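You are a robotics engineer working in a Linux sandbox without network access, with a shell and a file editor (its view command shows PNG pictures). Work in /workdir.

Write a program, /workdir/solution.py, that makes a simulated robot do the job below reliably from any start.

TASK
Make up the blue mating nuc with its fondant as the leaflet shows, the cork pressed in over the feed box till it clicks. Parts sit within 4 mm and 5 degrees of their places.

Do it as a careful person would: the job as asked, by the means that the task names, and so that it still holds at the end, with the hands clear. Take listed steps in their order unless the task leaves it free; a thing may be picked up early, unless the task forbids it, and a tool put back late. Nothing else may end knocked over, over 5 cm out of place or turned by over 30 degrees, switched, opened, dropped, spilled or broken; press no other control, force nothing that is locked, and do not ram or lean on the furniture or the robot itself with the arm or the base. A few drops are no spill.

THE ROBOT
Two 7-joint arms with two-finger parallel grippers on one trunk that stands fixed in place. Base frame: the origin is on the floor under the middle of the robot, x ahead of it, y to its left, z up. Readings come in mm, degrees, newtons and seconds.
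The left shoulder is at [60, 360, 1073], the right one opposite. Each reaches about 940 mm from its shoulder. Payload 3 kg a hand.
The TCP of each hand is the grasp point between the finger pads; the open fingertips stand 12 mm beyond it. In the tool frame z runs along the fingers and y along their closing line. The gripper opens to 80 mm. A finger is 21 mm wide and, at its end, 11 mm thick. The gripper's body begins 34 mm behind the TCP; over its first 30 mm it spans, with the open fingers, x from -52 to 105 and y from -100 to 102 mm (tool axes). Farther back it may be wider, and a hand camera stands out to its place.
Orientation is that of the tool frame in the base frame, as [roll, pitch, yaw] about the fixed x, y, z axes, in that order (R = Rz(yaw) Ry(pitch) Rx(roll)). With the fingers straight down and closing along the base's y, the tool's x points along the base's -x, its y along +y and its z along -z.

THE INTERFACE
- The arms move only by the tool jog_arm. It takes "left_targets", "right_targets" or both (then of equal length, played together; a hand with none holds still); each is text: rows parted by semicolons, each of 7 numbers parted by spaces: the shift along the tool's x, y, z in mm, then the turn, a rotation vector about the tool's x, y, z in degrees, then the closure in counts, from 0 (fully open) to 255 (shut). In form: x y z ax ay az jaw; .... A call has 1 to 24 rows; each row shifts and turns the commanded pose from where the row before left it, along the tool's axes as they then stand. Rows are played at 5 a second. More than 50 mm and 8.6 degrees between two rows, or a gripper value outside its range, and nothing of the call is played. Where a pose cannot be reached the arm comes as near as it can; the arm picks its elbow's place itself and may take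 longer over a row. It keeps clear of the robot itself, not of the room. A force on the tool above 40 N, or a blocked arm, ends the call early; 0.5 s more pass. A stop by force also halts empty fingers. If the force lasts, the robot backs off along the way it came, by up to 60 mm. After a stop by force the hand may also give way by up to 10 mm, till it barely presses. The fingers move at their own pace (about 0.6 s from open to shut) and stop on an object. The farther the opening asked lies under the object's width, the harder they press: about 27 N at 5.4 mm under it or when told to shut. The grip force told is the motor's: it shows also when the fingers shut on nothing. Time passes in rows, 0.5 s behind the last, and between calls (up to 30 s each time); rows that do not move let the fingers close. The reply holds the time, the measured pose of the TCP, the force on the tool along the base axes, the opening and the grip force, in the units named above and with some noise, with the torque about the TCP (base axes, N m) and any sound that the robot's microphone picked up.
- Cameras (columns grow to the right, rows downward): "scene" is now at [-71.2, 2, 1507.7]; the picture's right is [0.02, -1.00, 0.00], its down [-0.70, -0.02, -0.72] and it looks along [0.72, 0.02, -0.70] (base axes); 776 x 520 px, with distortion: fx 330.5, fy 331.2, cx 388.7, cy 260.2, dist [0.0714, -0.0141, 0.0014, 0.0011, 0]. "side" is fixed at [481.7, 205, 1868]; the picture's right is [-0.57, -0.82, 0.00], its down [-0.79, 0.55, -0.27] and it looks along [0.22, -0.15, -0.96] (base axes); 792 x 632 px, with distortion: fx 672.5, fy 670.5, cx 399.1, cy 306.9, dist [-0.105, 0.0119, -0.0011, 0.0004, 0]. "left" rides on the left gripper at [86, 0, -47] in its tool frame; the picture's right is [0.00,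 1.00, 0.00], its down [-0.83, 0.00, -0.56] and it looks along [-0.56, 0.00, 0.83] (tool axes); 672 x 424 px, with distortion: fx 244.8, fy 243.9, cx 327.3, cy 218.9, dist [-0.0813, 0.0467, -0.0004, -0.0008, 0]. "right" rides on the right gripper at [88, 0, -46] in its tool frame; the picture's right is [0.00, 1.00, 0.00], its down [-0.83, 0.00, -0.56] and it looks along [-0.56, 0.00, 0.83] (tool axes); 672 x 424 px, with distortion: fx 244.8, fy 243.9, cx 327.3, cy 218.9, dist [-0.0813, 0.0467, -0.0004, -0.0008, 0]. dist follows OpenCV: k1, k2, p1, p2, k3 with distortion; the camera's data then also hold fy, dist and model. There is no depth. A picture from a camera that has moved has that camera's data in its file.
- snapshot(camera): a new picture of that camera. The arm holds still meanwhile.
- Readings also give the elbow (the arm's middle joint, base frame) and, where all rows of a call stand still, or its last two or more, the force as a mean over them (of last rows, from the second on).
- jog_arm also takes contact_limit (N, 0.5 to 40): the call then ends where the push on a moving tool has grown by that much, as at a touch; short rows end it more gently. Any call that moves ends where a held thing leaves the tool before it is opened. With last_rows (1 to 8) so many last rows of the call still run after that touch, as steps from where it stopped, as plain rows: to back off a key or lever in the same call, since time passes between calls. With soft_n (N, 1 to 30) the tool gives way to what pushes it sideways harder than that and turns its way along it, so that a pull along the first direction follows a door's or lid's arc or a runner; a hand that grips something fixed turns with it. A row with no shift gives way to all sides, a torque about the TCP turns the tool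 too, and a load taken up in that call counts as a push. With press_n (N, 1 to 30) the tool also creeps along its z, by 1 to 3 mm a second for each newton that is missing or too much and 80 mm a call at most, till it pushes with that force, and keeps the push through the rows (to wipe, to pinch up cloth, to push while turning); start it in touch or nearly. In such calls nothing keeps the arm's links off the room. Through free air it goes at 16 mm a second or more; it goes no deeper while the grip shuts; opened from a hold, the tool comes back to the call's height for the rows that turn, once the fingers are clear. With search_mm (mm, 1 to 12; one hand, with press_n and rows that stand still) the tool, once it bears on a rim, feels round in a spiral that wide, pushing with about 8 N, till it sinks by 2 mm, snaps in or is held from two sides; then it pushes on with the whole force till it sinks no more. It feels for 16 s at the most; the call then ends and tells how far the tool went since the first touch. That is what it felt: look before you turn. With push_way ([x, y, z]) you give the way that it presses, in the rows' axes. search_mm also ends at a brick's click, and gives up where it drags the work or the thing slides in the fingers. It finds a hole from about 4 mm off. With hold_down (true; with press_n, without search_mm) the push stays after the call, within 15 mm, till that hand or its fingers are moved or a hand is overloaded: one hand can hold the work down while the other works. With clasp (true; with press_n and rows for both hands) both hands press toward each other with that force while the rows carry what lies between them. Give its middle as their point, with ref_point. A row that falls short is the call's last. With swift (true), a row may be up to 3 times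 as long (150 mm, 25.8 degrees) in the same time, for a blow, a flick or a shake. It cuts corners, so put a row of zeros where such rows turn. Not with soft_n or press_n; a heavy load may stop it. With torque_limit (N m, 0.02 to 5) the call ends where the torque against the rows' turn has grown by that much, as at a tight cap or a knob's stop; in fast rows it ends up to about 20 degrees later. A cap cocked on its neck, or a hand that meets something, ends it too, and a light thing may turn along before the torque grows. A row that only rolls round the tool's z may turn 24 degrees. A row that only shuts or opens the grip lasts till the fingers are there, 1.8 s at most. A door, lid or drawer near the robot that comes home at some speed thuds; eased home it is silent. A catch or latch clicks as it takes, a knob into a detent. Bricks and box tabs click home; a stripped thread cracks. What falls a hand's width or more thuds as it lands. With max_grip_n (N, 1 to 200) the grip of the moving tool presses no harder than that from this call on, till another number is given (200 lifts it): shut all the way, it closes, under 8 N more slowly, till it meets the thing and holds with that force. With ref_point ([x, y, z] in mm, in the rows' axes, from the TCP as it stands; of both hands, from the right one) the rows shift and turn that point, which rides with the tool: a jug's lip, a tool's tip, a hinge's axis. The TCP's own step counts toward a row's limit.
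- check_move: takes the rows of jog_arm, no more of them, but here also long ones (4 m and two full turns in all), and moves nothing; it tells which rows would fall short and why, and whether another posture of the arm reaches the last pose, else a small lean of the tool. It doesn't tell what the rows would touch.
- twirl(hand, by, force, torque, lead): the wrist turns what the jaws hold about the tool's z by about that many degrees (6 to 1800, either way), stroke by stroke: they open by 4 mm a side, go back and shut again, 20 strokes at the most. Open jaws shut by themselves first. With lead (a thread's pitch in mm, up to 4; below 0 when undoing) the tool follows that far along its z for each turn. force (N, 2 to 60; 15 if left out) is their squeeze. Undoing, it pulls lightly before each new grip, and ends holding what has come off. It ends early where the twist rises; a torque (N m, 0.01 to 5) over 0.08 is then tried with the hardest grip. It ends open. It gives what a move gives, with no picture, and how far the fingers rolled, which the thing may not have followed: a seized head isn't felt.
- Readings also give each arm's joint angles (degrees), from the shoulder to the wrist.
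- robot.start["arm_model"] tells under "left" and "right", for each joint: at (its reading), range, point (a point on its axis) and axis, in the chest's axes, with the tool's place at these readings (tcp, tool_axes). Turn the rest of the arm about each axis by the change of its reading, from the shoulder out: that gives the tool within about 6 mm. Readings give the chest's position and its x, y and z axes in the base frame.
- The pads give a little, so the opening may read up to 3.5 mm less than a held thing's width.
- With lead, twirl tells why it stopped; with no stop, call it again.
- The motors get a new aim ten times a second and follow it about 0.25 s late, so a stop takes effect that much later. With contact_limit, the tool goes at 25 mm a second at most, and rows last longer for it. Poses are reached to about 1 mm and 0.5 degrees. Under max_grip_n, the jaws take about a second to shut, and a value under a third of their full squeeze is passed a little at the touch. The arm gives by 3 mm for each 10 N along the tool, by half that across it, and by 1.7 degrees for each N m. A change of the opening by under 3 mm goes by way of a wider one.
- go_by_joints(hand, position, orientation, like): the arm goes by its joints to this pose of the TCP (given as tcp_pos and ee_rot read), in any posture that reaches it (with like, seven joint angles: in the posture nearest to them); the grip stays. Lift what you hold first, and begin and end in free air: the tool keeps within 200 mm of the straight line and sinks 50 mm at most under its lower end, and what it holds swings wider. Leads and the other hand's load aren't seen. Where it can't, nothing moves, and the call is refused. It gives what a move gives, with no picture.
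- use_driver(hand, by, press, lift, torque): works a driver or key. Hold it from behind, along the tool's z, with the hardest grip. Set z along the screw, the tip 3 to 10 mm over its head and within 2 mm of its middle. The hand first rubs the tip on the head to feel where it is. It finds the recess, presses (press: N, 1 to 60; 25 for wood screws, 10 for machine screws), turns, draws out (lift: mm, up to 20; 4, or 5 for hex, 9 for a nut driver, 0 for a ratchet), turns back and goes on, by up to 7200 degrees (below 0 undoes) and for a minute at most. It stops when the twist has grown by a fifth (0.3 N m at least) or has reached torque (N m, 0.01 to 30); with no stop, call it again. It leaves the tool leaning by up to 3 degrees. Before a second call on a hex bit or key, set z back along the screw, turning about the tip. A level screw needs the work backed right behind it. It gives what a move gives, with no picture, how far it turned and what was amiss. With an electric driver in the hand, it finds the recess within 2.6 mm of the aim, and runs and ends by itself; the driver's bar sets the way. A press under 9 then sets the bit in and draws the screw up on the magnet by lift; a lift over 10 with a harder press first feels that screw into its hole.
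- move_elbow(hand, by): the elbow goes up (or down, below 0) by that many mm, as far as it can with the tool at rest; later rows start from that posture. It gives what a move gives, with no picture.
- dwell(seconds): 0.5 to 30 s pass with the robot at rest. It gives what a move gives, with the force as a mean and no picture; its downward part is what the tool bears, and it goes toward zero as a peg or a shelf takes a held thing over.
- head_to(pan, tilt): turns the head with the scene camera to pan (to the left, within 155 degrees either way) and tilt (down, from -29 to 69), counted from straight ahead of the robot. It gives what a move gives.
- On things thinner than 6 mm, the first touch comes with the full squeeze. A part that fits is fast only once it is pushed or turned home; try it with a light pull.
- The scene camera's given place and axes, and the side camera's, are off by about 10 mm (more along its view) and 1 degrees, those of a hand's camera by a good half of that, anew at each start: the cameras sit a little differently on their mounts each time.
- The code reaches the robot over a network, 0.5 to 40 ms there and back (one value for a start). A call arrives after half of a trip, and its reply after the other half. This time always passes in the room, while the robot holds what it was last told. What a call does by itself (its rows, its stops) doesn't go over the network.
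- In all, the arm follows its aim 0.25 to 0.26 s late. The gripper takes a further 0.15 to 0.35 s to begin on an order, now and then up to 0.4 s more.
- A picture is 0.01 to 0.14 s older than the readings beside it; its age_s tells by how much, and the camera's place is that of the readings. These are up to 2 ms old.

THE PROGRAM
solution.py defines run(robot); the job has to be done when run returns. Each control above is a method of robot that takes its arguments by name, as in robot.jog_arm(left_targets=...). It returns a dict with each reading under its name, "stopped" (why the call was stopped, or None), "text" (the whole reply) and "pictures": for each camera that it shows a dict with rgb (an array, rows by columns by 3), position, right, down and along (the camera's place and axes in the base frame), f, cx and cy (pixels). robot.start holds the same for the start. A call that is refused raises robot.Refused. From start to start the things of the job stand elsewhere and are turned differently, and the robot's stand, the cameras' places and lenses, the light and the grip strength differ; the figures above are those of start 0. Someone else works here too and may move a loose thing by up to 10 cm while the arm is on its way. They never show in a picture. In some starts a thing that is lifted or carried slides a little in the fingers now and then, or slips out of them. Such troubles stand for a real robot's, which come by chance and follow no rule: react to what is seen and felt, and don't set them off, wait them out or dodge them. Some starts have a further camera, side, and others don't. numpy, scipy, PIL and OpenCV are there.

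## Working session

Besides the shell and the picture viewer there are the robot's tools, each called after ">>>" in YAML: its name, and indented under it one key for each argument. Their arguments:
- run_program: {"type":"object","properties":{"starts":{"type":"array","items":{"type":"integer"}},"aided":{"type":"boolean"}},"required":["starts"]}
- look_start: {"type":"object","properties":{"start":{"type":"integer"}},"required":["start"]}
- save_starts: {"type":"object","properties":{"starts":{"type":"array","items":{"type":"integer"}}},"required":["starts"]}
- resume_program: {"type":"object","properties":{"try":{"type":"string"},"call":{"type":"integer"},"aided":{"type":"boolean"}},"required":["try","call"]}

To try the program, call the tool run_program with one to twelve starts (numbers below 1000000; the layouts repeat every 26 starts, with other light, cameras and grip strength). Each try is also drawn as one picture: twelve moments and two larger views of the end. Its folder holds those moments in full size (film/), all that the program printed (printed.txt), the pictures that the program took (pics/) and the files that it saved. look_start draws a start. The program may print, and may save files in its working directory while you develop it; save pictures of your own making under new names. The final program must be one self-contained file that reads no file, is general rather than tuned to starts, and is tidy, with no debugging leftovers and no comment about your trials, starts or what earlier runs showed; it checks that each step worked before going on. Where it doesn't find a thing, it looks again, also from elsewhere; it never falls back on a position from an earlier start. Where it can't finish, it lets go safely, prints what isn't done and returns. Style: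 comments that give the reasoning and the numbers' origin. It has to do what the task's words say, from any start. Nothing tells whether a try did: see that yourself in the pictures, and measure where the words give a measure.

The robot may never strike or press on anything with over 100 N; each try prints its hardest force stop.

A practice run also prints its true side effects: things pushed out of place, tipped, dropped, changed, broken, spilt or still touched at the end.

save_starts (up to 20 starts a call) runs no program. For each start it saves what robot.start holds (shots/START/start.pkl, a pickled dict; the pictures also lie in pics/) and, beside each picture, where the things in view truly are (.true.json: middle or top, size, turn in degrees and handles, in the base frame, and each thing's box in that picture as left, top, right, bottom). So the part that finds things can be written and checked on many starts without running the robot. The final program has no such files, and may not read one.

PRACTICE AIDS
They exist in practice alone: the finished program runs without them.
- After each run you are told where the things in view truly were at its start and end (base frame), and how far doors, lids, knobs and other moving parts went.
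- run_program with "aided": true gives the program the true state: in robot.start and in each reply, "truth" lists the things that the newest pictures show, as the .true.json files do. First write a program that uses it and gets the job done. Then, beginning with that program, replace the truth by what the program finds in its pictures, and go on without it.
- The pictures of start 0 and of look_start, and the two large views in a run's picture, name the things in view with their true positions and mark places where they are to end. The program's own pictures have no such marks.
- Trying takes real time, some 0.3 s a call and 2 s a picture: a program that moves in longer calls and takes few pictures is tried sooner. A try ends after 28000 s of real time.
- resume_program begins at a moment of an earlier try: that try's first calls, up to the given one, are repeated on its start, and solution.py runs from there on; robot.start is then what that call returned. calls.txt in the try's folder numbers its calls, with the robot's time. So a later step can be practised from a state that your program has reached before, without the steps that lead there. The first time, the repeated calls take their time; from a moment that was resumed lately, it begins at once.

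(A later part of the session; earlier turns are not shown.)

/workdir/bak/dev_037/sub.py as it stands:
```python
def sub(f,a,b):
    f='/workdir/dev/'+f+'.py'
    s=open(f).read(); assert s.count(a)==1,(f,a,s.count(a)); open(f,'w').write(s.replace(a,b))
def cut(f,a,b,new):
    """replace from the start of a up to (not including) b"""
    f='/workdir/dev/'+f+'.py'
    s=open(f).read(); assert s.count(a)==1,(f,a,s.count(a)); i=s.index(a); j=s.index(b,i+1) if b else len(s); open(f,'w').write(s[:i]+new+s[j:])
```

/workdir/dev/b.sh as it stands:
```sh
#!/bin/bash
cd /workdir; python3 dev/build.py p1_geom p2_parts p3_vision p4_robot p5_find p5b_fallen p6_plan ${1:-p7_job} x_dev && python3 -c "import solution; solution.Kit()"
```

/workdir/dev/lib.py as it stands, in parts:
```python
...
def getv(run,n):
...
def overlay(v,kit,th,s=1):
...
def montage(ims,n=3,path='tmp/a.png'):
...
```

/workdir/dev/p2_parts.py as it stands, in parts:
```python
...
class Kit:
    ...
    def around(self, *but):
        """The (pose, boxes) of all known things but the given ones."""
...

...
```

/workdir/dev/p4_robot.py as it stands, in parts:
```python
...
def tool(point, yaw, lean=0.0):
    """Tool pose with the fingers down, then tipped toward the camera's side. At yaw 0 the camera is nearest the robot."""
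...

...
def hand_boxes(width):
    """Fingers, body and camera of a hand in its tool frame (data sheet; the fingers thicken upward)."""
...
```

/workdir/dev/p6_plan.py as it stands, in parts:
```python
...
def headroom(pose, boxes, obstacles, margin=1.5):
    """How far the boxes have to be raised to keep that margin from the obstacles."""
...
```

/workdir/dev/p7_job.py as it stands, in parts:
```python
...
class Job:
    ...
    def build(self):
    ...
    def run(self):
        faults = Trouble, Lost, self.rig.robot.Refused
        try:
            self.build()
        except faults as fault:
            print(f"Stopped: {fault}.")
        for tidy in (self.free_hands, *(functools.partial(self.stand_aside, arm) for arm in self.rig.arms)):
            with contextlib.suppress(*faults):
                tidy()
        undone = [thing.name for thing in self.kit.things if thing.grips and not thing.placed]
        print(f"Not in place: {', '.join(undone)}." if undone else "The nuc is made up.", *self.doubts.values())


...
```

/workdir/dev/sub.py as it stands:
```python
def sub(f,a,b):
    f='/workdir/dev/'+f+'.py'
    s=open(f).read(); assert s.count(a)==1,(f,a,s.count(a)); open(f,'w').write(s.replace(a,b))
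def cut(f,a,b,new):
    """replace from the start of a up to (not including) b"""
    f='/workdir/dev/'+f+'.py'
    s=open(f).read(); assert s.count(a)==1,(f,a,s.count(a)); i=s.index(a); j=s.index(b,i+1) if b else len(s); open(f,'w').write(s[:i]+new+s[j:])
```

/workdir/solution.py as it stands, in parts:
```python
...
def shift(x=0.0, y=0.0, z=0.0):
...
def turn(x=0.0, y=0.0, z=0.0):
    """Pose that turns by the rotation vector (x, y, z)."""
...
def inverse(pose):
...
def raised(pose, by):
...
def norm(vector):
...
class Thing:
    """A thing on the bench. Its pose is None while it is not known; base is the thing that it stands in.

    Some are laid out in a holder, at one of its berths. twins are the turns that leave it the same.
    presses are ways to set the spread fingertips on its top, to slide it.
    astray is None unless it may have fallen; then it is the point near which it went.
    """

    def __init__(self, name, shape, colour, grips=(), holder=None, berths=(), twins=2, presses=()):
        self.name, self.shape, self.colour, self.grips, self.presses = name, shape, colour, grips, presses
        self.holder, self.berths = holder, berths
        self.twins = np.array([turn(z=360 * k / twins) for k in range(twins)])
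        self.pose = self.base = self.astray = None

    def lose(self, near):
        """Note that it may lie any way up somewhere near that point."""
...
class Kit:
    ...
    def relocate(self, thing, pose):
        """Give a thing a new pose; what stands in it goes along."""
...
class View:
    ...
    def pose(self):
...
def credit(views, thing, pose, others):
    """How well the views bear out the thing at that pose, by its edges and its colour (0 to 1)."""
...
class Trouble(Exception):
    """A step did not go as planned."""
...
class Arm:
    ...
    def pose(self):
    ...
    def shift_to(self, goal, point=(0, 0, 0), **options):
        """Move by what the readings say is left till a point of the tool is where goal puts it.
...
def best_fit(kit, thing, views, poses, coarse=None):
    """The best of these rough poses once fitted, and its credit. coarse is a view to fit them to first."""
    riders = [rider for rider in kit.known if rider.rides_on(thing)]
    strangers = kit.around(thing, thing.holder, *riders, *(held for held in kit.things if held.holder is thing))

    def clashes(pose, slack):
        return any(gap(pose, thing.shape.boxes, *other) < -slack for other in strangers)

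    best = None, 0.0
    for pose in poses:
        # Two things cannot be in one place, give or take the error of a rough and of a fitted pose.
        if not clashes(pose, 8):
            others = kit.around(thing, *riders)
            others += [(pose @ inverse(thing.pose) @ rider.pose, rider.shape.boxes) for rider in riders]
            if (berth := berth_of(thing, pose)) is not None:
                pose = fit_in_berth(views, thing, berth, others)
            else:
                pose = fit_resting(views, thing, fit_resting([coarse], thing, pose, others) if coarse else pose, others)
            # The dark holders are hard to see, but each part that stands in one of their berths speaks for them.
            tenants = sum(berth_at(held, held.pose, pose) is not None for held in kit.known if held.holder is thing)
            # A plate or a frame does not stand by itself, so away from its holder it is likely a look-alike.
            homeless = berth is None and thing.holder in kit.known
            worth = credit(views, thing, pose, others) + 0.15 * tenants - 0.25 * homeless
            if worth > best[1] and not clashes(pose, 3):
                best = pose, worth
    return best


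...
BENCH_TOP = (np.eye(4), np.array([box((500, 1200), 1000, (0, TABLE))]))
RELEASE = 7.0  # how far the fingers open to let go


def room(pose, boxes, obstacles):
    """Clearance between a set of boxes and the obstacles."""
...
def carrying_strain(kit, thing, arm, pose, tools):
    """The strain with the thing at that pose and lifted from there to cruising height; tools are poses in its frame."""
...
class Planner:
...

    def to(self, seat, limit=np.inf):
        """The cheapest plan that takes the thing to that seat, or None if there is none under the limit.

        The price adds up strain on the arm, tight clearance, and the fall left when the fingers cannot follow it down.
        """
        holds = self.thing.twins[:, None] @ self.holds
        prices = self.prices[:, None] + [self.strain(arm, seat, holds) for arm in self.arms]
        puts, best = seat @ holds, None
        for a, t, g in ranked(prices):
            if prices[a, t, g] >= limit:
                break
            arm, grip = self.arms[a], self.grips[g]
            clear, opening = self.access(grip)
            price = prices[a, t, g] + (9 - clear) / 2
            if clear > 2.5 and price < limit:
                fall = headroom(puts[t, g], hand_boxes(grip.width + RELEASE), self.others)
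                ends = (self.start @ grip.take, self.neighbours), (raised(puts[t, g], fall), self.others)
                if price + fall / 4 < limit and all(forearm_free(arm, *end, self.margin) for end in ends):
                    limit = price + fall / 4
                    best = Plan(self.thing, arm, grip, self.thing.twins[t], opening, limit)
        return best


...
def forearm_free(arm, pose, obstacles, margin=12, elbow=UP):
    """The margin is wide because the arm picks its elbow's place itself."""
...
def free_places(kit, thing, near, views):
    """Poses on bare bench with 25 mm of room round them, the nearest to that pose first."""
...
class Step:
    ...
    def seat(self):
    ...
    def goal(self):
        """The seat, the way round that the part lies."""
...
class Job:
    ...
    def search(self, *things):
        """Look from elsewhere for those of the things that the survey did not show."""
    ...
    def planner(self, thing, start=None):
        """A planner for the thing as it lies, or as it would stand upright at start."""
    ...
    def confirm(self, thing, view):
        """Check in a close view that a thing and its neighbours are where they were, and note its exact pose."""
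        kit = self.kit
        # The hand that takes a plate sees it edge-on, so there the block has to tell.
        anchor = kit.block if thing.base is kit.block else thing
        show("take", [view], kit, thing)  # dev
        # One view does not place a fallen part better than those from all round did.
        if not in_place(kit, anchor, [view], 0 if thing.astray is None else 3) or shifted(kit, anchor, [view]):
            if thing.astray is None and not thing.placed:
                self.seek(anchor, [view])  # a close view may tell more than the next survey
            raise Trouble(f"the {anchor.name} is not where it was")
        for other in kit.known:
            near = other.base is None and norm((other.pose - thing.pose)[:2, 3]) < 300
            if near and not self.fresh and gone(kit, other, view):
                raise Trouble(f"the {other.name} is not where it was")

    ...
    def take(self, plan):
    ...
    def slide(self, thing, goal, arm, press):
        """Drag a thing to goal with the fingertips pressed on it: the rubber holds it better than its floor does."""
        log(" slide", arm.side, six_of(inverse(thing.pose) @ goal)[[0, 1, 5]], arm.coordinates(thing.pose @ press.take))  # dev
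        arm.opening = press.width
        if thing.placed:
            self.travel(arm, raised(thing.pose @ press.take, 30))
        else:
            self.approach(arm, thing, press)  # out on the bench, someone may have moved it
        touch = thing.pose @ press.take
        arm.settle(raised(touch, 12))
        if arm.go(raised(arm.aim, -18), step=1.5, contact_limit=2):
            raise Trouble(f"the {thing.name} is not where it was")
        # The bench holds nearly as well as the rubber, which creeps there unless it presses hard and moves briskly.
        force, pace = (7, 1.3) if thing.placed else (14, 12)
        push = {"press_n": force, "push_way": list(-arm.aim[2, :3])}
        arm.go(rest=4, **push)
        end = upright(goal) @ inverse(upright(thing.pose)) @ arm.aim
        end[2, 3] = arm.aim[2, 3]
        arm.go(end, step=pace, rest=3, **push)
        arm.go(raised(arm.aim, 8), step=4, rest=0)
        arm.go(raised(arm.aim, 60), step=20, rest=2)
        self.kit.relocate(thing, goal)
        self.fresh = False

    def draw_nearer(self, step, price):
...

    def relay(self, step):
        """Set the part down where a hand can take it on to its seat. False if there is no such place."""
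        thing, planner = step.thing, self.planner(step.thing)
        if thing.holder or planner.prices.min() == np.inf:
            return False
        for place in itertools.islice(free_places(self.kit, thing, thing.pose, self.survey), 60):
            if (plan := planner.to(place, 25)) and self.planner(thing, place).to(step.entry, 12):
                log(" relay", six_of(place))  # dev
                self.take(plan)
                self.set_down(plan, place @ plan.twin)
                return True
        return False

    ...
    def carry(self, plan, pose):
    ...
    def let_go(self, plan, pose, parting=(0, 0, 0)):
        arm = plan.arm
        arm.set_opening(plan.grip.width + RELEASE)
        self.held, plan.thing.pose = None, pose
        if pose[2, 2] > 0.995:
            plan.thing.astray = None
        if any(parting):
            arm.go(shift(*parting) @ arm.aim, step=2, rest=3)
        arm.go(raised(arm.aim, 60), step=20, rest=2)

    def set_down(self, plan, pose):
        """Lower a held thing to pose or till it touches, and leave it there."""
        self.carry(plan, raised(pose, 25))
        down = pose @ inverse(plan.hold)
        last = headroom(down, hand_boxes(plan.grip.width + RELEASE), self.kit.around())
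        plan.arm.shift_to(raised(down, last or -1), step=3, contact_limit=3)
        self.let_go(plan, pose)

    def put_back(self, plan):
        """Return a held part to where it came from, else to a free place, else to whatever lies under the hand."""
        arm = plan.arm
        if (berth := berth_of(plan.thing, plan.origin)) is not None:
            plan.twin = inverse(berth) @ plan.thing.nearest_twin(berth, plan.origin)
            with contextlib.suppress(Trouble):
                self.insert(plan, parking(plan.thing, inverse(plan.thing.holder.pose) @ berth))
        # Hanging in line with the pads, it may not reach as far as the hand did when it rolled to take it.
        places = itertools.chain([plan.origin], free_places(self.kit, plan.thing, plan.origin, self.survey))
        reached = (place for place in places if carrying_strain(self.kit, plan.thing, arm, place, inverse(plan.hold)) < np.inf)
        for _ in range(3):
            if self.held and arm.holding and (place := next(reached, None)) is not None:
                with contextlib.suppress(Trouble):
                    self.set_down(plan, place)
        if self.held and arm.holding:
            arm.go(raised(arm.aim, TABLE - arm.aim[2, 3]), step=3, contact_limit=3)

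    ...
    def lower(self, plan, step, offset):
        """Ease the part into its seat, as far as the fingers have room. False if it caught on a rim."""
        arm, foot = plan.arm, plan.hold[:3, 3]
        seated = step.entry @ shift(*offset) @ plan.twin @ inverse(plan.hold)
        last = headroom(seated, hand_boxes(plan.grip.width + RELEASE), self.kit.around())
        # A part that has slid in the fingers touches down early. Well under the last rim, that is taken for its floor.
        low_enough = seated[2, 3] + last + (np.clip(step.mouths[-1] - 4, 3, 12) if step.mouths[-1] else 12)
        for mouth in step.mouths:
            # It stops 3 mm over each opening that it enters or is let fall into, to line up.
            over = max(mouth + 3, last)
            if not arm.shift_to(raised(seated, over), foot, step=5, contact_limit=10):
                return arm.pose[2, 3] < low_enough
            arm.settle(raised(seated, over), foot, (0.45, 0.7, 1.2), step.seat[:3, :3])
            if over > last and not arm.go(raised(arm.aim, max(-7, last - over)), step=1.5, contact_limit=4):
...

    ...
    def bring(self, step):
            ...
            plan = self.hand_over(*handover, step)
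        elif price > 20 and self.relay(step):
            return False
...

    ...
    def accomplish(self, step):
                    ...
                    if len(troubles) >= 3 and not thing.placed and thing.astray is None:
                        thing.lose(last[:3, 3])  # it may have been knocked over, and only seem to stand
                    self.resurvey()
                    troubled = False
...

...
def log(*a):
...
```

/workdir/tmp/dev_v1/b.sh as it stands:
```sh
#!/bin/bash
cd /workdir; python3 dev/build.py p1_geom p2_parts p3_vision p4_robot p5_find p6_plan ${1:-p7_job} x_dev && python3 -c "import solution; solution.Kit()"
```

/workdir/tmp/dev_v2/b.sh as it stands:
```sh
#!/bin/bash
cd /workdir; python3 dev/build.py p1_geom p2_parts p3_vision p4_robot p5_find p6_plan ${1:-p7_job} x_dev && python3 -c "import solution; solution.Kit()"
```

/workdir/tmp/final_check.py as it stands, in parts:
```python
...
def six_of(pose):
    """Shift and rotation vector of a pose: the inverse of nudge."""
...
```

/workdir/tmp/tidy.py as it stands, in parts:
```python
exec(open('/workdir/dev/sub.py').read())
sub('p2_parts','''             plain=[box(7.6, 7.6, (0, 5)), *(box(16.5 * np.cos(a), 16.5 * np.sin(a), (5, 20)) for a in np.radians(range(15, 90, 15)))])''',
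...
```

```bash
cd /workdir; awk '{print}' runs/046_start235/calls.txt | grep -nE "^ *[0-9]+" | sed -n 1,3p | cut -c1-300; grep -E " 3(2[5-9]|3[0-9]|4[0-9]|5[0-6])\.[0-9]" runs/046_start235/calls.txt | cut -c1-220; ls runs/046_start235/film; ls runs/046_start235/pics | wc -l; cat dev/lib.py | head -60
```

```text
1:1 6.6 s jog_arm
2:2 7.3 s jog_arm
3:3 7.3 s snapshot
178 325.7 s jog_arm
179 325.7 s snapshot
180 327.9 s jog_arm
181 327.9 s snapshot
182 330.7 s jog_arm
183 331.8 s jog_arm
184 333.6 s jog_arm
185 334.9 s jog_arm
186 340.2 s jog_arm
187 342.2 s jog_arm
188 343.1 s jog_arm
189 344.4 s jog_arm
190 345.9 s jog_arm
191 349.4 s jog_arm
192 349.4 s snapshot
193 354.8 s jog_arm
194 355.9 s jog_arm
195 355.9 s snapshot
00_0s.png
01_25s.png
02_78s.png
03_102s.png
04_131s.png
05_164s.png
06_218s.png
07_273s.png
08_340s.png
09_444s.png
10_558s.png
11_688s.png
212
# usage: v.py run_dir n [n...]  -> tmp/a.png with overlays
exec(open('dev/t_load.py').read())
for f in ['p1_geom','p2_parts','p3_vision','p4_robot','p5_find','p5b_fallen','p6_plan']: exec(open(f'dev/{f}.py').read())
def getv(run,n):
    D,P,k,*B=pickle.load(open((glob.glob(f'runs/{run}*/v{int(n):03d}_*.pkl')+glob.glob(f'runs/{run}*/v{int(n):02d}_*.pkl'))[0],'rb'));V=[]
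    for d in D:
        v=View.__new__(View);v.__dict__.update(d);v.rgb=v.rgb.astype(np.float32);c=Camera();c.__dict__.update(d['camera']);v.camera=c;V.append(v)
    kit=Kit()
    if int(run[:3])<=20: kit.things[10],kit.things[11]=kit.things[11],kit.things[10]
    for t,p in zip(kit.things,P): t.pose=p
    if B:
        for t,b in zip(kit.things,B[0]): t.base=None if b is None else kit.things[b]
    th=kit.things[k]
    if int(run[:3])<=20: kit.things[10],kit.things[11]=kit.things[11],kit.things[10]
    return V,kit,th
def overlay(v,kit,th,s=1):
    im=cv2.resize(np.clip(v.rgb*95/v.camera.grey,0,255).astype(np.uint8)[:,:,::-1],None,fx=s,fy=s,interpolation=cv2.INTER_CUBIC).copy()
    for t,col in ((kit.nuc,(0,255,255)),(th,(0,255,0))):
        if t.pose is None: continue
        idx=v.outline(t.shape,t.pose,kit.around(t))
        for u in v.project(apply(t.pose,t.shape.points[idx])): cv2.circle(im,tuple(np.round(((u+.5)*s-.5)*16).astype(int)),int(8*s**.5),col,-1,cv2.LINE_AA,4)
    return im
def crop(v,kit,th,s=5,w=60,dots=True):
    c=v.project(apply(th.pose,th.shape.middle)).astype(int)
    im=overlay(v,kit,th,s) if dots else cv2.resize(np.clip(v.rgb*95/v.camera.grey,0,255).astype(np.uint8)[:,:,::-1],None,fx=s,fy=s,interpolation=cv2.INTER_CUBIC)
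    im=cv2.copyMakeBorder(im,w*s,w*s,w*s,w*s,0)
    return im[c[1]*s:(c[1]+2*w)*s,c[0]*s:(c[0]+2*w)*s]
def montage(ims,n=3,path='tmp/a.png'):
    ims=list(ims)
    while len(ims)%n: ims.append(ims[0]*0)
    cv2.imwrite(path,np.vstack([np.hstack(ims[i:i+n]) for i in range(0,len(ims),n)]))
log=lambda *a: None
```

```bash
cd /workdir; export OMP_NUM_THREADS=1; cat > tmp/a235.py <<'E'
exec(open('dev/lib.py').read())
ims=[]
for n in (28,29):
    V,kit,th=getv('046_start235',n)
    ims.append(overlay(V[0],kit,th))
V,kit,th=getv('046_start235',30)
ims+= [overlay(v,kit,th) for v in V]
montage(ims,2)
E
python3 tmp/a235.py; python3 -c "
from PIL import Image
im=Image.open('runs/046_start235/film/08_340s.png'); print(im.size)"
```

```text
(640, 400)
```

View /workdir/tmp/a.png

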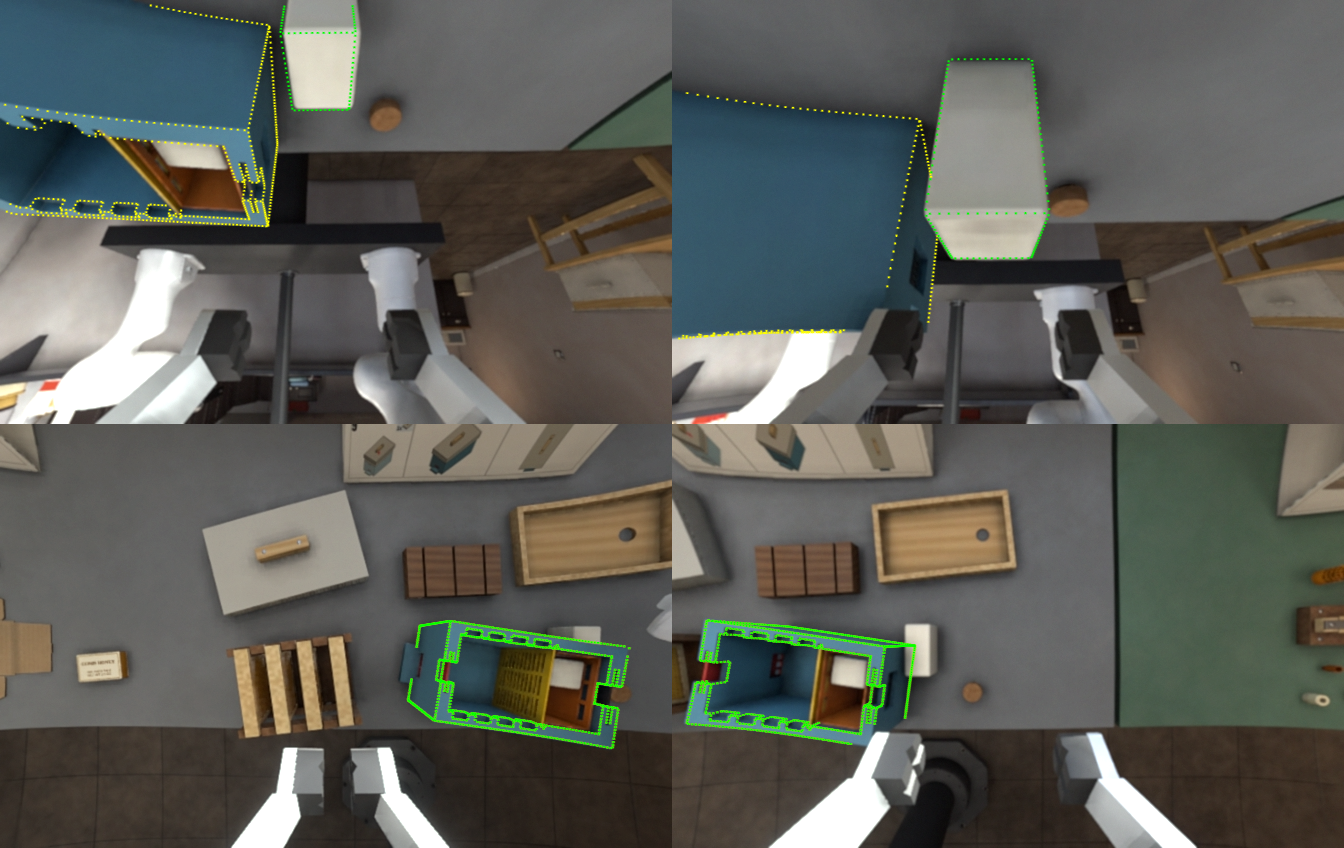

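View /workdir/runs/046_start235/film/08_340s.png

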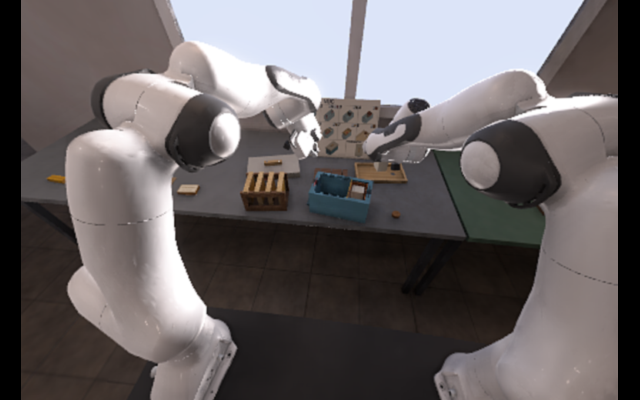

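```bash
cd /workdir; export OMP_NUM_THREADS=1; cat tmp/t_slide.py | head -30; cat > tmp/a235b.py <<'E'
exec(open('dev/lib.py').read())
V,kit,th=getv('046_start235',29)
print(six_of(th.pose))
down=tool([744,-150,821.4],0,-30)
print('headroom',headroom(down,hand_boxes(49),kit.around(th)))
E
python3 tmp/a235b.py; grep "found fondant" runs/046_start235/log.txt
```

```text
exec(open('dev/lib.py').read())
exec(open('dev/p7_job.py').read())
class R: start={f'{s}_{k}':v for s in('left','right') for k,v in (('tcp_pos',[650,280*(1 if s=='left' else -1),1000]),('ee_rot',[180,0,180]))}
for run,name in (('041_start204','roof'),('041_start214','roof'),('042_start232','inner cover')):
    V,kit,th=getv(run,1)
    job=Job(R); job.kit=kit
    for step in job.steps():
        t=step.thing
        if t.name==name: break
        t.pose,t.base=step.seat,step.host
    def slide(thing,goal,arm,press):
        print('   slide',six_of(thing.pose)[[0,1]].round(1),six_of(goal)[[0,1]].round(1),arm.side,arm.coordinates(thing.pose@press.take).round(),[(round(room(p@press.take,hand_boxes(50),kit.around(thing)),1),round(room(*arm.forearm(p@press.take),kit.around(thing)),1)) for p in (thing.pose,goal)])
        kit.relocate(thing,goal)
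    job.slide=slide
    for k in range(4):
        p=job.planner(t); plan=p.to(step.entry,60); price=plan.price if plan else np.inf
        print(run,k,'price',price,p.prices.min())
        if not(price>13 and p.prices.min()>8): break
        t0=time.time()
        r=job.draw_nearer(step,price); print(r,round(time.time()-t0,1),'s')
        if not r: break
[ 704.05 -171.62  740.      0.      0.     -1.34]
headroom 26.19103465619103
  found fondant block [ 773.5 -407.8   59.7] 0.91
  found fondant block [ 703.  -169.2   -1. ] 0.74
  found fondant block [ 659.9  707.9 -177.2] 0.52
  found fondant block [578.9 704.8   4.7] 0.33
  found fondant block [ 660.4  707.3 -177.6] 0.52
  found fondant block [578.2 711.7  94.7] 0.32
  found fondant block [660.2 708.1   3.1] 0.57
  found fondant block [656.1 702.7  88.7] 0.39
```

```bash
cd /workdir; cat > tmp/e47.py <<'E'
exec(open('/workdir/dev/sub.py').read())
sub('p2_parts','''    astray is None unless it may have fallen; then it is the point near which it went.
''','''    astray is None unless it may have fallen; then it is the point near which it went.
    trusted is the point where a hand last left it or saw it from close by, if any has.
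''')
sub('p2_parts','self.pose = self.base = self.astray = None','self.pose = self.base = self.astray = self.trusted = None')
sub('p5_find','''            worth = credit(views, thing, pose, others) + 0.15 * tenants - 0.25 * homeless
''','''            # So is anything farther from where the thing surely was than two of the helper's moves of 100 mm take it.
            remote = thing.trusted is not None and norm(pose[:3, 3] - thing.trusted) > 220
            worth = credit(views, thing, pose, others) + 0.15 * tenants - 0.25 * (homeless or remote)
''')
sub('p7_job','''            raise Trouble(f"the {anchor.name} is not where it was")
''','''            raise Trouble(f"the {anchor.name} is not where it was")
        thing.trusted = thing.pose[:3, 3]
''')
sub('p7_job','''        self.kit.relocate(thing, goal)
        self.fresh = False
''','''        self.kit.relocate(thing, goal)
        thing.trusted, self.fresh = goal[:3, 3], False
''')
sub('p7_job','self.held, plan.thing.pose = None, pose\n','self.held, plan.thing.pose, plan.thing.trusted = None, pose, pose[:3, 3]\n')
sub('p7_job','''                        thing.lose(last[:3, 3])  # it may have been knocked over, and only seem to stand
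''','''                        # It may have been knocked over, and be missed or only seem to stand.
                        thing.lose(last[:3, 3] if thing.trusted is None else thing.trusted)
''')
E
python3 tmp/e47.py; bash dev/b.sh; grep -n "trusted" solution.py
```

```text
347:    trusted is the point where a hand last left it or saw it from close by, if any has.
354:        self.pose = self.base = self.astray = self.trusted = None
1065:            remote = thing.trusted is not None and norm(pose[:3, 3] - thing.trusted) > 220
1743:        thing.trusted = thing.pose[:3, 3]
1847:        thing.trusted, self.fresh = goal[:3, 3], False
1900:        self.held, plan.thing.pose, plan.thing.trusted = None, pose, pose[:3, 3]
2126:                        thing.lose(last[:3, 3] if thing.trusted is None else thing.trusted)
```

>>> run_program:
  starts: [235]

```text
start 235: the program ran to its end; ended at 614 s after 376 calls; force stops 0; side effects: none; picture: runs/047_start235/film.png
truly, at the start (base frame, mm): mating nuc middle [644.0, 18.0, 800.0], turned -99.0 degrees; comb frame middle [630.0, 403.0, 811.0], turned -83.0 degrees; comb frame middle [635.0, 358.0, 811.0], turned -83.0 degrees; comb frame middle [641.0, 314.0, 811.0], turned -83.0 degrees; comb frame middle [647.0, 269.0, 811.0], turned -83.0 degrees; entrance gate middle [828.0, 118.0, 801.0], turned -87.0 degrees; queen excluder middle [830.0, 63.0, 799.0], turned -87.0 degrees; vent screen middle [833.0, 8.0, 780.0], turned -87.0 degrees; feed box middle [716.0, -277.0, 790.0], turned 15.0 degrees; fondant block middle [774.0, -409.0, 783.0], turned -121.0 degrees; fondant block middle [704.0, -171.0, 783.0], turned 179.0 degrees; inner cover middle [889.0, -185.0, 750.0], turned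 -84.0 degrees; nuc roof middle [860.0, 364.0, 769.0], turned -75.0 degrees; cork middle [609.0, -236.0, 750.0], turned -169.0 degrees; frame stand middle [638.0, 336.0, 796.0], turned -83.0 degrees
truly, at the end (base frame, mm): mating nuc middle [644.0, 18.0, 800.0], turned -99.0 degrees; comb frame middle [652.0, 59.0, 812.0], turned -99.0 degrees; comb frame middle [656.0, 92.0, 812.0], turned 81.0 degrees; comb frame middle [647.0, 27.0, 812.0], turned 81.0 degrees; comb frame middle [640.0, -6.0, 812.0], turned 81.0 degrees; entrance gate middle [660.0, 119.0, 803.0], turned 81.0 degrees; queen excluder middle [638.0, -26.0, 805.0], turned 81.0 degrees; vent screen middle [626.0, -107.0, 824.0], turned -99.0 degrees; feed box middle [632.0, -64.0, 802.0], turned -99.0 degrees; fondant block middle [655.0, -65.0, 799.0], turned -99.0 degrees; fondant block middle [607.0, -59.0, 799.0], turned -99.0 degrees; inner cover middle [643.0, 5.0, 870.0], turned -99.0 degrees; nuc roof middle [643.0, 5.0, 880.0], turned -99.0 degrees; cork middle [632.0, -64.0, 869.0], turned -38.0 degrees; comb honey pack middle [655.0, 720.0, 749.0], turned -85.0 degrees; brown gift box right inner wall middle [690.0, 853.0, 741.0], turned to -0.0 degrees (shut 90.0, open 0.0)
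truly, parts that move: brown gift box right inner wall turns from 90 (shut) to 0 (open) degrees: -0 at the start, -0 to -0 on the way, -0 at the end
The nuc is made up.
```

```bash
cd /workdir; grep -n "relay" -B3 -A70 runs/047_start235/log.txt | grep -v "  found [^f]\|found frame\|  at \|\[v" | cut -c1-200 | head -70
```

```text
(no output)
```

```bash
cd /workdir; grep -n "STEP fondant" -A12 runs/047_start235/log.txt | cut -c1-200 | head -70
```

```text
122:STEP fondant block t 242.6
123- plan right [ 774.1 -408.   823.     0.     0.    60.1] open 58 price 0.0
124-  at right 245.7 [ 774. -408.  978.    0.    0.   60.] [  2.  35.  -8.  82.   5.  63. -66.]
125-   [v22]
126-  see fondant block [-1.  -0.2 -1.2] 0.89
127-   [v23]
128-  see fondant block [0.4 0.5 0.2] 0.91
129- grip 41.8 42 26.6 [0.4, 0.0, 0.2]
130-  at left 257.6 [ 620.  660. 1060.    0.    0.  -90.] [   4.   19.  -37.   99.   12.   66. -126.]
131-  at right 261.1 [632. -63. 963.   0.   0.  81.] [ 25.  23.   2. 103.  -1.  54. -53.]
132-  at left 264.7 [684. 123. 993.   0. -30. -99.] [  24.   24.  -11.   99.   40.   61. -107.]
133- held [-0.2  0.2 -0.8 -0.1  1.6 -0.6] 0.57
134-  see nuc [ 0.1 -0.3 -0. ] 0.83
--
157:STEP fondant block t 317.3
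158- plan right [ 709.2 -170.   821.9    0.    25.    -1.2] open 54 price 17.2
159-  at right 320.9 [ 709. -170.  977.    0.   25.   -1.] [ 19.  48.  -8.  57.  12. 100.  13.]
160-   [v28]
161-  see fondant block [-0.1 -0.7  0.4] 0.82
162-   [v29]
163-  see fondant block [0.5 0.3 0.3] 0.83
164- grip 41.7 42 27.6 [-1.0, -0.2, 0.3]
165-  at left 333.8 [ 620.  660. 1060.    0.    0.  -90.] [  -2.   17.  -30.  100.    9.   65. -124.]
166-  at right 337.7 [608. -54. 962.   0.  25.  81.] [ 34.  31.   0.  90. -19.  78. -40.]
167-  at left 340.8 [645. 175. 993.   0. -30. -99.] [  19.   16.   -9.  111.   39.   58. -111.]
168- held [-1.   0.4  0.3 -0.   0.8 -0.2] 0.59
169-  see nuc [-0.  0. -0.] 0.88
--
176:STEP fondant block t 357.8
177-  fits [70 44 46 37]
178- placed [ 1.5  0.2  0.4 -0.   0.1 -0. ] 0.71
179-   [v32]
180-STEP comb frame t 357.8
181- plan left [ 647.1  270.   856.     0.     0.  -172.7] open 28 price 6.2
182-  at left 361.6 [ 647.  270.  987.    0.    0. -173.] [  16.   13.   -8.  115.    2.   52. -166.]
183-   [v33]
184-  see comb frame [-0.7  0.6 -0.1] 1.0
185-   [v34]
186-  see comb frame [-0.2 -0.1  0. ] 1.0
187- grip 19.4 20 27.1 [-0.3, -0.7, 0.6]
188-  at right 373.8 [ 620. -660. 1060.    0.    0.   90.] [  -9.   17.  -21.   99.    6.   66. -122.]
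```

```bash
cd /workdir; cat > tmp/e48.py <<'E'
exec(open('/workdir/dev/sub.py').read())
sub('p6_plan','def to(self, seat, limit=np.inf):','def to(self, seat, limit=np.inf, most_fall=np.inf):')
sub('p6_plan','''                if price + fall / 4 < limit and all(forearm_free(arm, *end, self.margin) for end in ends):
''','''                if fall < most_fall and price + fall / 4 < limit and all(forearm_free(arm, *end, self.margin) for end in ends):
''')
sub('p6_plan','''RELEASE = 7.0  # how far the fingers open to let go
''','''RELEASE = 7.0  # how far the fingers open to let go
DROP = 4.0  # on the open bench no walls keep a part from toppling, so it may fall no farther than this
''')
sub('p7_job','''    def relay(self, step):
        """Set the part down where a hand can take it on to its seat. False if there is no such place."""
''','''    def relay(self, step, price):
        """Set a part that has that price down on the way, if both legs are clearly easier. False if there is no such place."""
''')
sub('p7_job','(plan := planner.to(place, 25)) and','(plan := planner.to(place, min(25, price - 6), DROP)) and')
sub('p7_job','self.relay(step):','self.relay(step, price):')
sub('p7_job','''        # Hanging in line with the pads, it may not reach as far as the hand did when it rolled to take it.
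        places = itertools.chain([plan.origin], free_places(self.kit, plan.thing, plan.origin, self.survey))
        reached = (place for place in places if carrying_strain(self.kit, plan.thing, arm, place, inverse(plan.hold)) < np.inf)
''','''        # Hanging in line with the pads, it may not reach as far as the hand did when it rolled to take it.
        places = itertools.chain([plan.origin], free_places(self.kit, plan.thing, plan.origin, self.survey))
        reached = (place for place in places if self.fall(plan, place) < DROP
                   and carrying_strain(self.kit, plan.thing, arm, place, inverse(plan.hold)) < np.inf)
''')
sub('p7_job','''    def set_down(self, plan, pose):
        """Lower a held thing to pose or till it touches, and leave it there."""
        self.carry(plan, raised(pose, 25))
        down = pose @ inverse(plan.hold)
        last = headroom(down, hand_boxes(plan.grip.width + RELEASE), self.kit.around())
        plan.arm.shift_to(raised(down, last or -1), step=3, contact_limit=3)
''','''    def fall(self, plan, pose):
        """How far over that pose the held thing has to be let go, for the opening hand to have room."""
        return headroom(pose @ inverse(plan.hold), hand_boxes(plan.grip.width + RELEASE), self.kit.around())

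    def set_down(self, plan, pose):
        """Lower a held thing to pose or till it touches, and leave it there."""
        self.carry(plan, raised(pose, 25))
        plan.arm.shift_to(raised(pose @ inverse(plan.hold), self.fall(plan, pose) or -1), step=3, contact_limit=3)
''')
sub('p7_job','''        seated = step.entry @ shift(*offset) @ plan.twin @ inverse(plan.hold)
        last = headroom(seated, hand_boxes(plan.grip.width + RELEASE), self.kit.around())
''','''        aim = step.entry @ shift(*offset) @ plan.twin
        seated, last = aim @ inverse(plan.hold), self.fall(plan, aim)
''')
E
python3 tmp/e48.py; bash dev/b.sh; awk 'length>128' solution.py | grep -v "# dev"
cat > tmp/topple_hook.py <<'E'


_bad_bring = Job.bring
_bad = [0]
def _bad_new(self, step):
    if step.thing is self.kit.fondant[1] and not _bad[0]:
        _bad[0] = 1
        self.search(step.thing)
        plan = self.planner(step.thing).to(step.entry, 60)
        self.take(plan)
        place = next(p for p in free_places(self.kit, step.thing, step.thing.pose, self.survey) if carrying_strain(self.kit, step.thing, plan.arm, p, inverse(plan.hold)) < 3 and self.fall(plan, p) < 30)
        log(" BAD", six_of(place))
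        self.carry(plan, raised(place, 32) @ shift(z=80) @ turn(y=28) @ shift(z=-80))
        self.let_go(plan, place)
        return False
    return _bad_bring(self, step)
Job.bring = _bad_new
E
cat tmp/topple_hook.py >> solution.py
```

```text
        d = dict(v.__dict__); d['rgb'] = v.rgb.astype(np.uint8); d['maps'] = {}; d['camera'] = dict(v.camera.__dict__); D.append(d)
    pickle.dump((D, [t.pose for t in kit.things], ix(thing), [ix(t.base) for t in kit.things]), open('v%03d_%s.pkl' % (_N[0], tag), 'wb'))
    odd = [l[:170] for l in r["text"].splitlines() if not l.startswith(("time", "left_", "right_", "chest", "head", "stopped", "hardest", "stops so")) and "joints allow" not in l]
```

>>> run_program:
  starts: [235,236]

```text
start 235: the program ran to its end; ended at 327 s after 187 calls; force stops 0; side effects: nuc fondant2 is still touched; picture: runs/048_start235/film.png
truly, at the start (base frame, mm): mating nuc middle [644.0, 18.0, 800.0], turned -99.0 degrees; comb frame middle [630.0, 403.0, 811.0], turned -83.0 degrees; comb frame middle [635.0, 358.0, 811.0], turned -83.0 degrees; comb frame middle [641.0, 314.0, 811.0], turned -83.0 degrees; comb frame middle [647.0, 269.0, 811.0], turned -83.0 degrees; entrance gate middle [828.0, 118.0, 801.0], turned -87.0 degrees; queen excluder middle [830.0, 63.0, 799.0], turned -87.0 degrees; vent screen middle [833.0, 8.0, 780.0], turned -87.0 degrees; feed box middle [716.0, -277.0, 790.0], turned 15.0 degrees; fondant block middle [774.0, -409.0, 783.0], turned -121.0 degrees; fondant block middle [704.0, -171.0, 783.0], turned 179.0 degrees; inner cover middle [889.0, -185.0, 750.0], turned -84.0 degrees; nuc roof middle [860.0, 364.0, 769.0], turned -75.0 degrees; cork middle [609.0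, -236.0, 750.0], turned -169.0 degrees; frame stand middle [638.0, 336.0, 796.0], turned -83.0 degrees
truly, at the end (base frame, mm): mating nuc middle [644.0, 18.0, 800.0], turned -99.0 degrees; comb frame middle [630.0, 403.0, 811.0], turned -83.0 degrees; comb frame middle [635.0, 358.0, 811.0], turned -83.0 degrees; comb frame middle [641.0, 314.0, 811.0], turned -83.0 degrees; comb frame middle [647.0, 269.0, 811.0], turned -83.0 degrees; entrance gate middle [659.0, 118.0, 803.0], turned -99.0 degrees; queen excluder middle [637.0, -25.0, 805.0], turned 81.0 degrees; vent screen middle [625.0, -107.0, 824.0], turned -99.0 degrees; feed box middle [632.0, -63.0, 802.0], turned 81.0 degrees; fondant block middle [654.0, -65.0, 799.0], turned -99.0 degrees; fondant block middle [703.0, -170.0, 813.0], turned 179.0 degrees; inner cover middle [889.0, -185.0, 750.0], turned -84.0 degrees; nuc roof middle [860.0, 364.0, 769.0], turned -75.0 degrees; cork middle [609.0, -236.0, 750.0], turned -169.0 degrees; slotted block middle [830.0, 62.0, 753.0], turned -87.0 degrees; frame stand middle [638.0, 336.0, 796.0], turned -83.0 degrees
truly, parts that move: brown gift box right inner wall turns from 90 (shut) to 0 (open) degrees: -0 at the start, -0 to -0 on the way, -0 at the end
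CRASH TypeError("'NoneType' object is not subscriptable")

start 236: the program ran to its end; ended at 321 s after 187 calls; force stops 0; side effects: nuc fondant2 is still touched; picture: runs/048_start236/film.png
truly, at the start (base frame, mm): mating nuc middle [645.0, -66.0, 800.0], turned -92.0 degrees; comb frame middle [649.0, 288.0, 811.0], turned -91.0 degrees; comb frame middle [648.0, 243.0, 811.0], turned -91.0 degrees; comb frame middle [647.0, 198.0, 811.0], turned -91.0 degrees; comb frame middle [646.0, 153.0, 811.0], turned -91.0 degrees; entrance gate middle [839.0, -8.0, 801.0], turned -62.0 degrees; queen excluder middle [865.0, -56.0, 799.0], turned -62.0 degrees; vent screen middle [891.0, -106.0, 780.0], turned -62.0 degrees; feed box middle [648.0, -268.0, 790.0], turned -75.0 degrees; fondant block middle [623.0, -356.0, 783.0], turned 179.0 degrees; fondant block middle [642.0, -445.0, 783.0], turned -180.0 degrees; inner cover middle [840.0, -372.0, 750.0], turned -99.0 degrees; nuc roof middle [822.0, 296.0, 769.0], turned 93.0 degrees; cork middle [593.0, -512.0, 750.0], turned -120.0 degrees; frame stand middle [647.0, 221.0, 796.0], turned -91.0 degrees; slotted block middle [866.0, -58.0, 753.0], turned -62.0 degrees
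truly, at the end (base frame, mm): mating nuc middle [645.0, -66.0, 800.0], turned -92.0 degrees; comb frame middle [649.0, 288.0, 811.0], turned -91.0 degrees; comb frame middle [648.0, 243.0, 811.0], turned -91.0 degrees; comb frame middle [647.0, 198.0, 811.0], turned -91.0 degrees; comb frame middle [646.0, 153.0, 811.0], turned -91.0 degrees; entrance gate middle [650.0, 36.0, 803.0], turned -92.0 degrees; queen excluder middle [643.0, -109.0, 805.0], turned -92.0 degrees; vent screen middle [639.0, -191.0, 824.0], turned -92.0 degrees; feed box middle [642.0, -147.0, 802.0], turned 87.0 degrees; fondant block middle [664.0, -147.0, 799.0], turned -93.0 degrees; fondant block middle [641.0, -444.0, 812.0], turned -179.0 degrees; inner cover middle [840.0, -372.0, 750.0], turned -99.0 degrees; nuc roof middle [822.0, 296.0, 769.0], turned 93.0 degrees; cork middle [593.0, -512.0, 750.0], turned -120.0 degrees; frame stand middle [647.0, 221.0, 796.0], turned -91.0 degrees; slotted block middle [865.0, -57.0, 753.0], turned -62.0 degrees
truly, parts that move: brown gift box right inner wall turns from 90 (shut) to 0 (open) degrees: -0 at the start, -0 to -0 on the way, -0 at the end
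CRASH TypeError("'NoneType' object is not subscriptable")
```

```bash
cd /workdir; cat > tmp/e49.py <<'E'
exec(open('/workdir/dev/sub.py').read())
sub('p7_job','''        faults = Trouble, Lost, self.rig.robot.Refused
        try:
            self.build()
        except faults as fault:
            print(f"Stopped: {fault}.")
''','''        try:
            self.build()
        except Exception as fault:  # whatever stops the work, a refused call included, the hands still have to be cleared
            print(f"Stopped: {fault}.")
            log(__import__("traceback").format_exc()[-900:])  # dev
''')
sub('p7_job','with contextlib.suppress(*faults):','with contextlib.suppress(Trouble, self.rig.robot.Refused):')
E
python3 tmp/e49.py; sed -i 's/step.thing, step.thing.pose, self.survey/step.thing, plan.origin, self.survey/' tmp/topple_hook.py; bash dev/b.sh; cat tmp/topple_hook.py >> solution.py; tail -45 dev/p7_job.py | tail -22
```

```text
            self.accomplish(step)
            self.doubts.pop(step.thing, None)
            if step.thing.placed and not step.fulfilled():
                self.doubts[step.thing] = f"The {step.thing.name} may sit more than 4 mm or 5 degrees from its place."
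            elif step.thing is self.kit.cork and not self.rig.latched:
                self.doubts[step.thing] = "The cork was pressed in, but no click was heard."

    def run(self):
        try:
            self.build()
        except Exception as fault:  # whatever stops the work, a refused call included, the hands still have to be cleared
            print(f"Stopped: {fault}.")
            log(__import__("traceback").format_exc()[-900:])  # dev
        for tidy in (self.free_hands, *(functools.partial(self.stand_aside, arm) for arm in self.rig.arms)):
            with contextlib.suppress(Trouble, self.rig.robot.Refused):
                tidy()
        undone = [thing.name for thing in self.kit.things if thing.grips and not thing.placed]
        print(f"Not in place: {', '.join(undone)}." if undone else "The nuc is made up.", *self.doubts.values())


def run(robot):
    guarded(Job(robot).run)  # dev
```

>>> run_program:
  starts: [235,236]

```text
start 235: the program ran to its end; ended at 627 s after 388 calls; force stops 0; side effects: none; picture: runs/049_start235/film.png
truly, at the start (base frame, mm): mating nuc middle [644.0, 18.0, 800.0], turned -99.0 degrees; comb frame middle [630.0, 403.0, 811.0], turned -83.0 degrees; comb frame middle [635.0, 358.0, 811.0], turned -83.0 degrees; comb frame middle [641.0, 314.0, 811.0], turned -83.0 degrees; comb frame middle [647.0, 269.0, 811.0], turned -83.0 degrees; entrance gate middle [828.0, 118.0, 801.0], turned -87.0 degrees; queen excluder middle [830.0, 63.0, 799.0], turned -87.0 degrees; vent screen middle [833.0, 8.0, 780.0], turned -87.0 degrees; feed box middle [716.0, -277.0, 790.0], turned 15.0 degrees; fondant block middle [774.0, -409.0, 783.0], turned -121.0 degrees; fondant block middle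 [704.0, -171.0, 783.0], turned 179.0 degrees; inner cover middle [889.0, -185.0, 750.0], turned -84.0 degrees; nuc roof middle [860.0, 364.0, 769.0], turned -75.0 degrees; cork middle [609.0, -236.0, 750.0], turned -169.0 degrees; frame stand middle [638.0, 336.0, 796.0], turned -83.0 degrees
truly, at the end (base frame, mm): mating nuc middle [644.0, 19.0, 800.0], turned -99.0 degrees; comb frame middle [649.0, 61.0, 812.0], turned -99.0 degrees; comb frame middle [655.0, 94.0, 812.0], turned -99.0 degrees; comb frame middle [646.0, 29.0, 812.0], turned -99.0 degrees; comb frame middle [639.0, -4.0, 812.0], turned 81.0 degrees; entrance gate middle [658.0, 121.0, 803.0], turned -98.0 degrees; queen excluder middle [638.0, -24.0, 805.0], turned 81.0 degrees; vent screen middle [625.0, -105.0, 824.0], turned -99.0 degrees; feed box middle [632.0, -61.0, 802.0], turned 81.0 degrees; fondant block middle [655.0, -64.0, 799.0], turned -98.0 degrees; fondant block middle [608.0, -56.0, 799.0], turned 81.0 degrees; inner cover middle [641.0, 8.0, 870.0], turned -98.0 degrees; nuc roof middle [642.0, 6.0, 880.0], turned -99.0 degrees; cork middle [631.0, -61.0, 869.0], turned -157.0 degrees; comb honey pack middle [655.0, 720.0, 749.0], turned -85.0 degrees; brown gift box right inner wall middle [690.0, 853.0, 741.0], turned to -0.0 degrees (shut 90.0, open 0.0)
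truly, parts that move: brown gift box right inner wall turns from 90 (shut) to 0 (open) degrees: -0 at the start, -0 to -0 on the way, -0 at the end
The nuc is made up.

start 236: the program ran to its end; ended at 648 s after 399 calls; force stops 0; side effects: none; picture: runs/049_start236/film.png
truly, at the start (base frame, mm): mating nuc middle [645.0, -66.0, 800.0], turned -92.0 degrees; comb frame middle [649.0, 288.0, 811.0], turned -91.0 degrees; comb frame middle [648.0, 243.0, 811.0], turned -91.0 degrees; comb frame middle [647.0, 198.0, 811.0], turned -91.0 degrees; comb frame middle [646.0, 153.0, 811.0], turned -91.0 degrees; entrance gate middle [839.0, -8.0, 801.0], turned -62.0 degrees; queen excluder middle [865.0, -56.0, 799.0], turned -62.0 degrees; vent screen middle [891.0, -106.0, 780.0], turned -62.0 degrees; feed box middle [648.0, -268.0, 790.0], turned -75.0 degrees; fondant block middle [623.0, -356.0, 783.0], turned 179.0 degrees; fondant block middle [642.0, -445.0, 783.0], turned -180.0 degrees; inner cover middle [840.0, -372.0, 750.0], turned -99.0 degrees; nuc roof middle [822.0, 296.0, 769.0], turned 93.0 degrees; cork middle [593.0, -512.0, 750.0], turned -120.0 degrees; frame stand middle [647.0, 221.0, 796.0], turned -91.0 degrees; slotted block middle [866.0, -58.0, 753.0], turned -62.0 degrees
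truly, at the end (base frame, mm): mating nuc middle [645.0, -66.0, 800.0], turned -92.0 degrees; comb frame middle [646.0, -58.0, 812.0], turned 88.0 degrees; comb frame middle [644.0, -90.0, 812.0], turned 87.0 degrees; comb frame middle [648.0, 9.0, 812.0], turned 88.0 degrees; comb frame middle [646.0, -24.0, 812.0], turned 88.0 degrees; entrance gate middle [650.0, 36.0, 803.0], turned -92.0 degrees; queen excluder middle [644.0, -110.0, 805.0], turned 88.0 degrees; vent screen middle [640.0, -192.0, 824.0], turned -93.0 degrees; feed box middle [641.0, -148.0, 802.0], turned -93.0 degrees; fondant block middle [665.0, -148.0, 799.0], turned -93.0 degrees; fondant block middle [618.0, -145.0, 799.0], turned -92.0 degrees; inner cover middle [645.0, -79.0, 870.0], turned -92.0 degrees; nuc roof middle [645.0, -77.0, 880.0], turned 87.0 degrees; cork middle [642.0, -149.0, 869.0], turned 138.0 degrees; comb honey pack middle [655.0, 620.0, 749.0], turned -85.0 degrees; brown gift box right inner wall middle [690.0, 753.0, 741.0], turned to -0.0 degrees (shut 90.0, open 0.0)
truly, parts that move: brown gift box right inner wall turns from 90 (shut) to 0 (open) degrees: -0 at the start, -0 to -0 on the way, -0 at the end
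The nuc is made up.
```

```bash
cd /workdir; for s in 235 236; do grep "BAD" -A90 runs/049_start$s/log.txt | grep -v "  found [^f]\|found frame\|  at \|\[v" | cut -c1-200 | head -22; echo; done
```

```text
 BAD [ 600. -300.  740.    0.    0.    0.]
  found fondant block [ 562.3 -302.5    3. ] 0.73
 plan right [ 562.3 -302.5  823.     0.     0.     3. ] open 58 price 8.6
  see fondant block [-0.9 -0.4 -3. ] 0.92
  see fondant block [ 0.5  0.3 -0. ] 0.93
 grip 42.0 42 27.2 [-0.3, -0.8, -0.3]
 held [-0.8 -0.2 -1.5 -0.2  1.  -0.2] 0.66
  see nuc [ 0.1 -0.  -0. ] 0.86
  down 36.4 [-0.4  1.2 36. ] [-0.5, 0.2, -2.5] 42.0
  fits [73 42 48 30]
 placed [ 5.9 -1.2  0.2 -0.   0.3 -0.6] 0.73
 slide right [-5.7  1.1  0.6] [610.1 -51.9 854.2  -0.    0.3  80.6]
  STOP right row 10 (right hand): the force on the tool changed by as mu [611.5 -52.4 853.7] goal [610.1 -52.  848.9] [-0.7, -0.4, 0.3]
  fits [75 54 52 38]
 placed [ 1.6  0.2 -0.  -0.   0.3 -0.1] 0.75
STEP fondant block t 402.5
  fits [81 52 34 37]
 placed [ 0.9 -0.4  0.1 -0.   0.   0.5] 0.82
STEP comb frame t 402.5
 plan left [ 647.4  270.   856.     0.     0.  -172.8] open 28 price 6.1
  see comb frame [-1.   0.6 -0. ] 1.0
  see comb frame [ 0.1  0.1 -0.1] 1.0

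 BAD [ 700. -400.  740.    0.    0.    0.]
  found fondant block [ 658.7 -399.6  178.4] 0.87
 plan right [ 658.7 -399.6  823.     0.     0.    -1.6] open 58 price 8.6
  see fondant block [0.6 1.  1.3] 0.92
  see fondant block [-0.5 -0.2  0.1] 0.95
 grip 42.1 42 19.7 [-0.2, 0.4, 0.4]
 held [-0.5 -0.1 -0.4 -0.6  0.9 -0.8] 0.67
  see nuc [-0.2 -0.1  0.1] 0.87
  down 35.4 [ 0.4  1.1 35.9] [-0.8, 0.9, -3.2] 42.1
  fits [79 44 44 32]
 placed [-4.2  1.1  0.2 -0.  -0.2 -0.8] 0.79
 slide right [ 4.  -1.   0.8] [ 619.5 -142.2  854.2    0.     0.2   86.9]
  STOP right row 10 (right hand): the force on the tool changed by as mu [ 619.  -141.1  853.9] goal [ 618.6 -140.3  848.2] [-0.1, -0.3, 0.4]
  fits [77 56 44 41]
 placed [-1.3  0.4  0.1 -0.   0.2  0. ] 0.77
STEP fondant block t 370.5
  fits [87 58 52 38]
 placed [ 0.1  0.1  0.1  0.   0.3 -0.9] 0.88
STEP comb frame t 370.5
 plan left [647.3 243.  856.    0.    0.   -1.3] open 28 price 6.1
  see comb frame [-0.3 -0.4  0. ] 0.96
  shifted? comb frame [-90.  -0.   0.] 0.96 0.0
```

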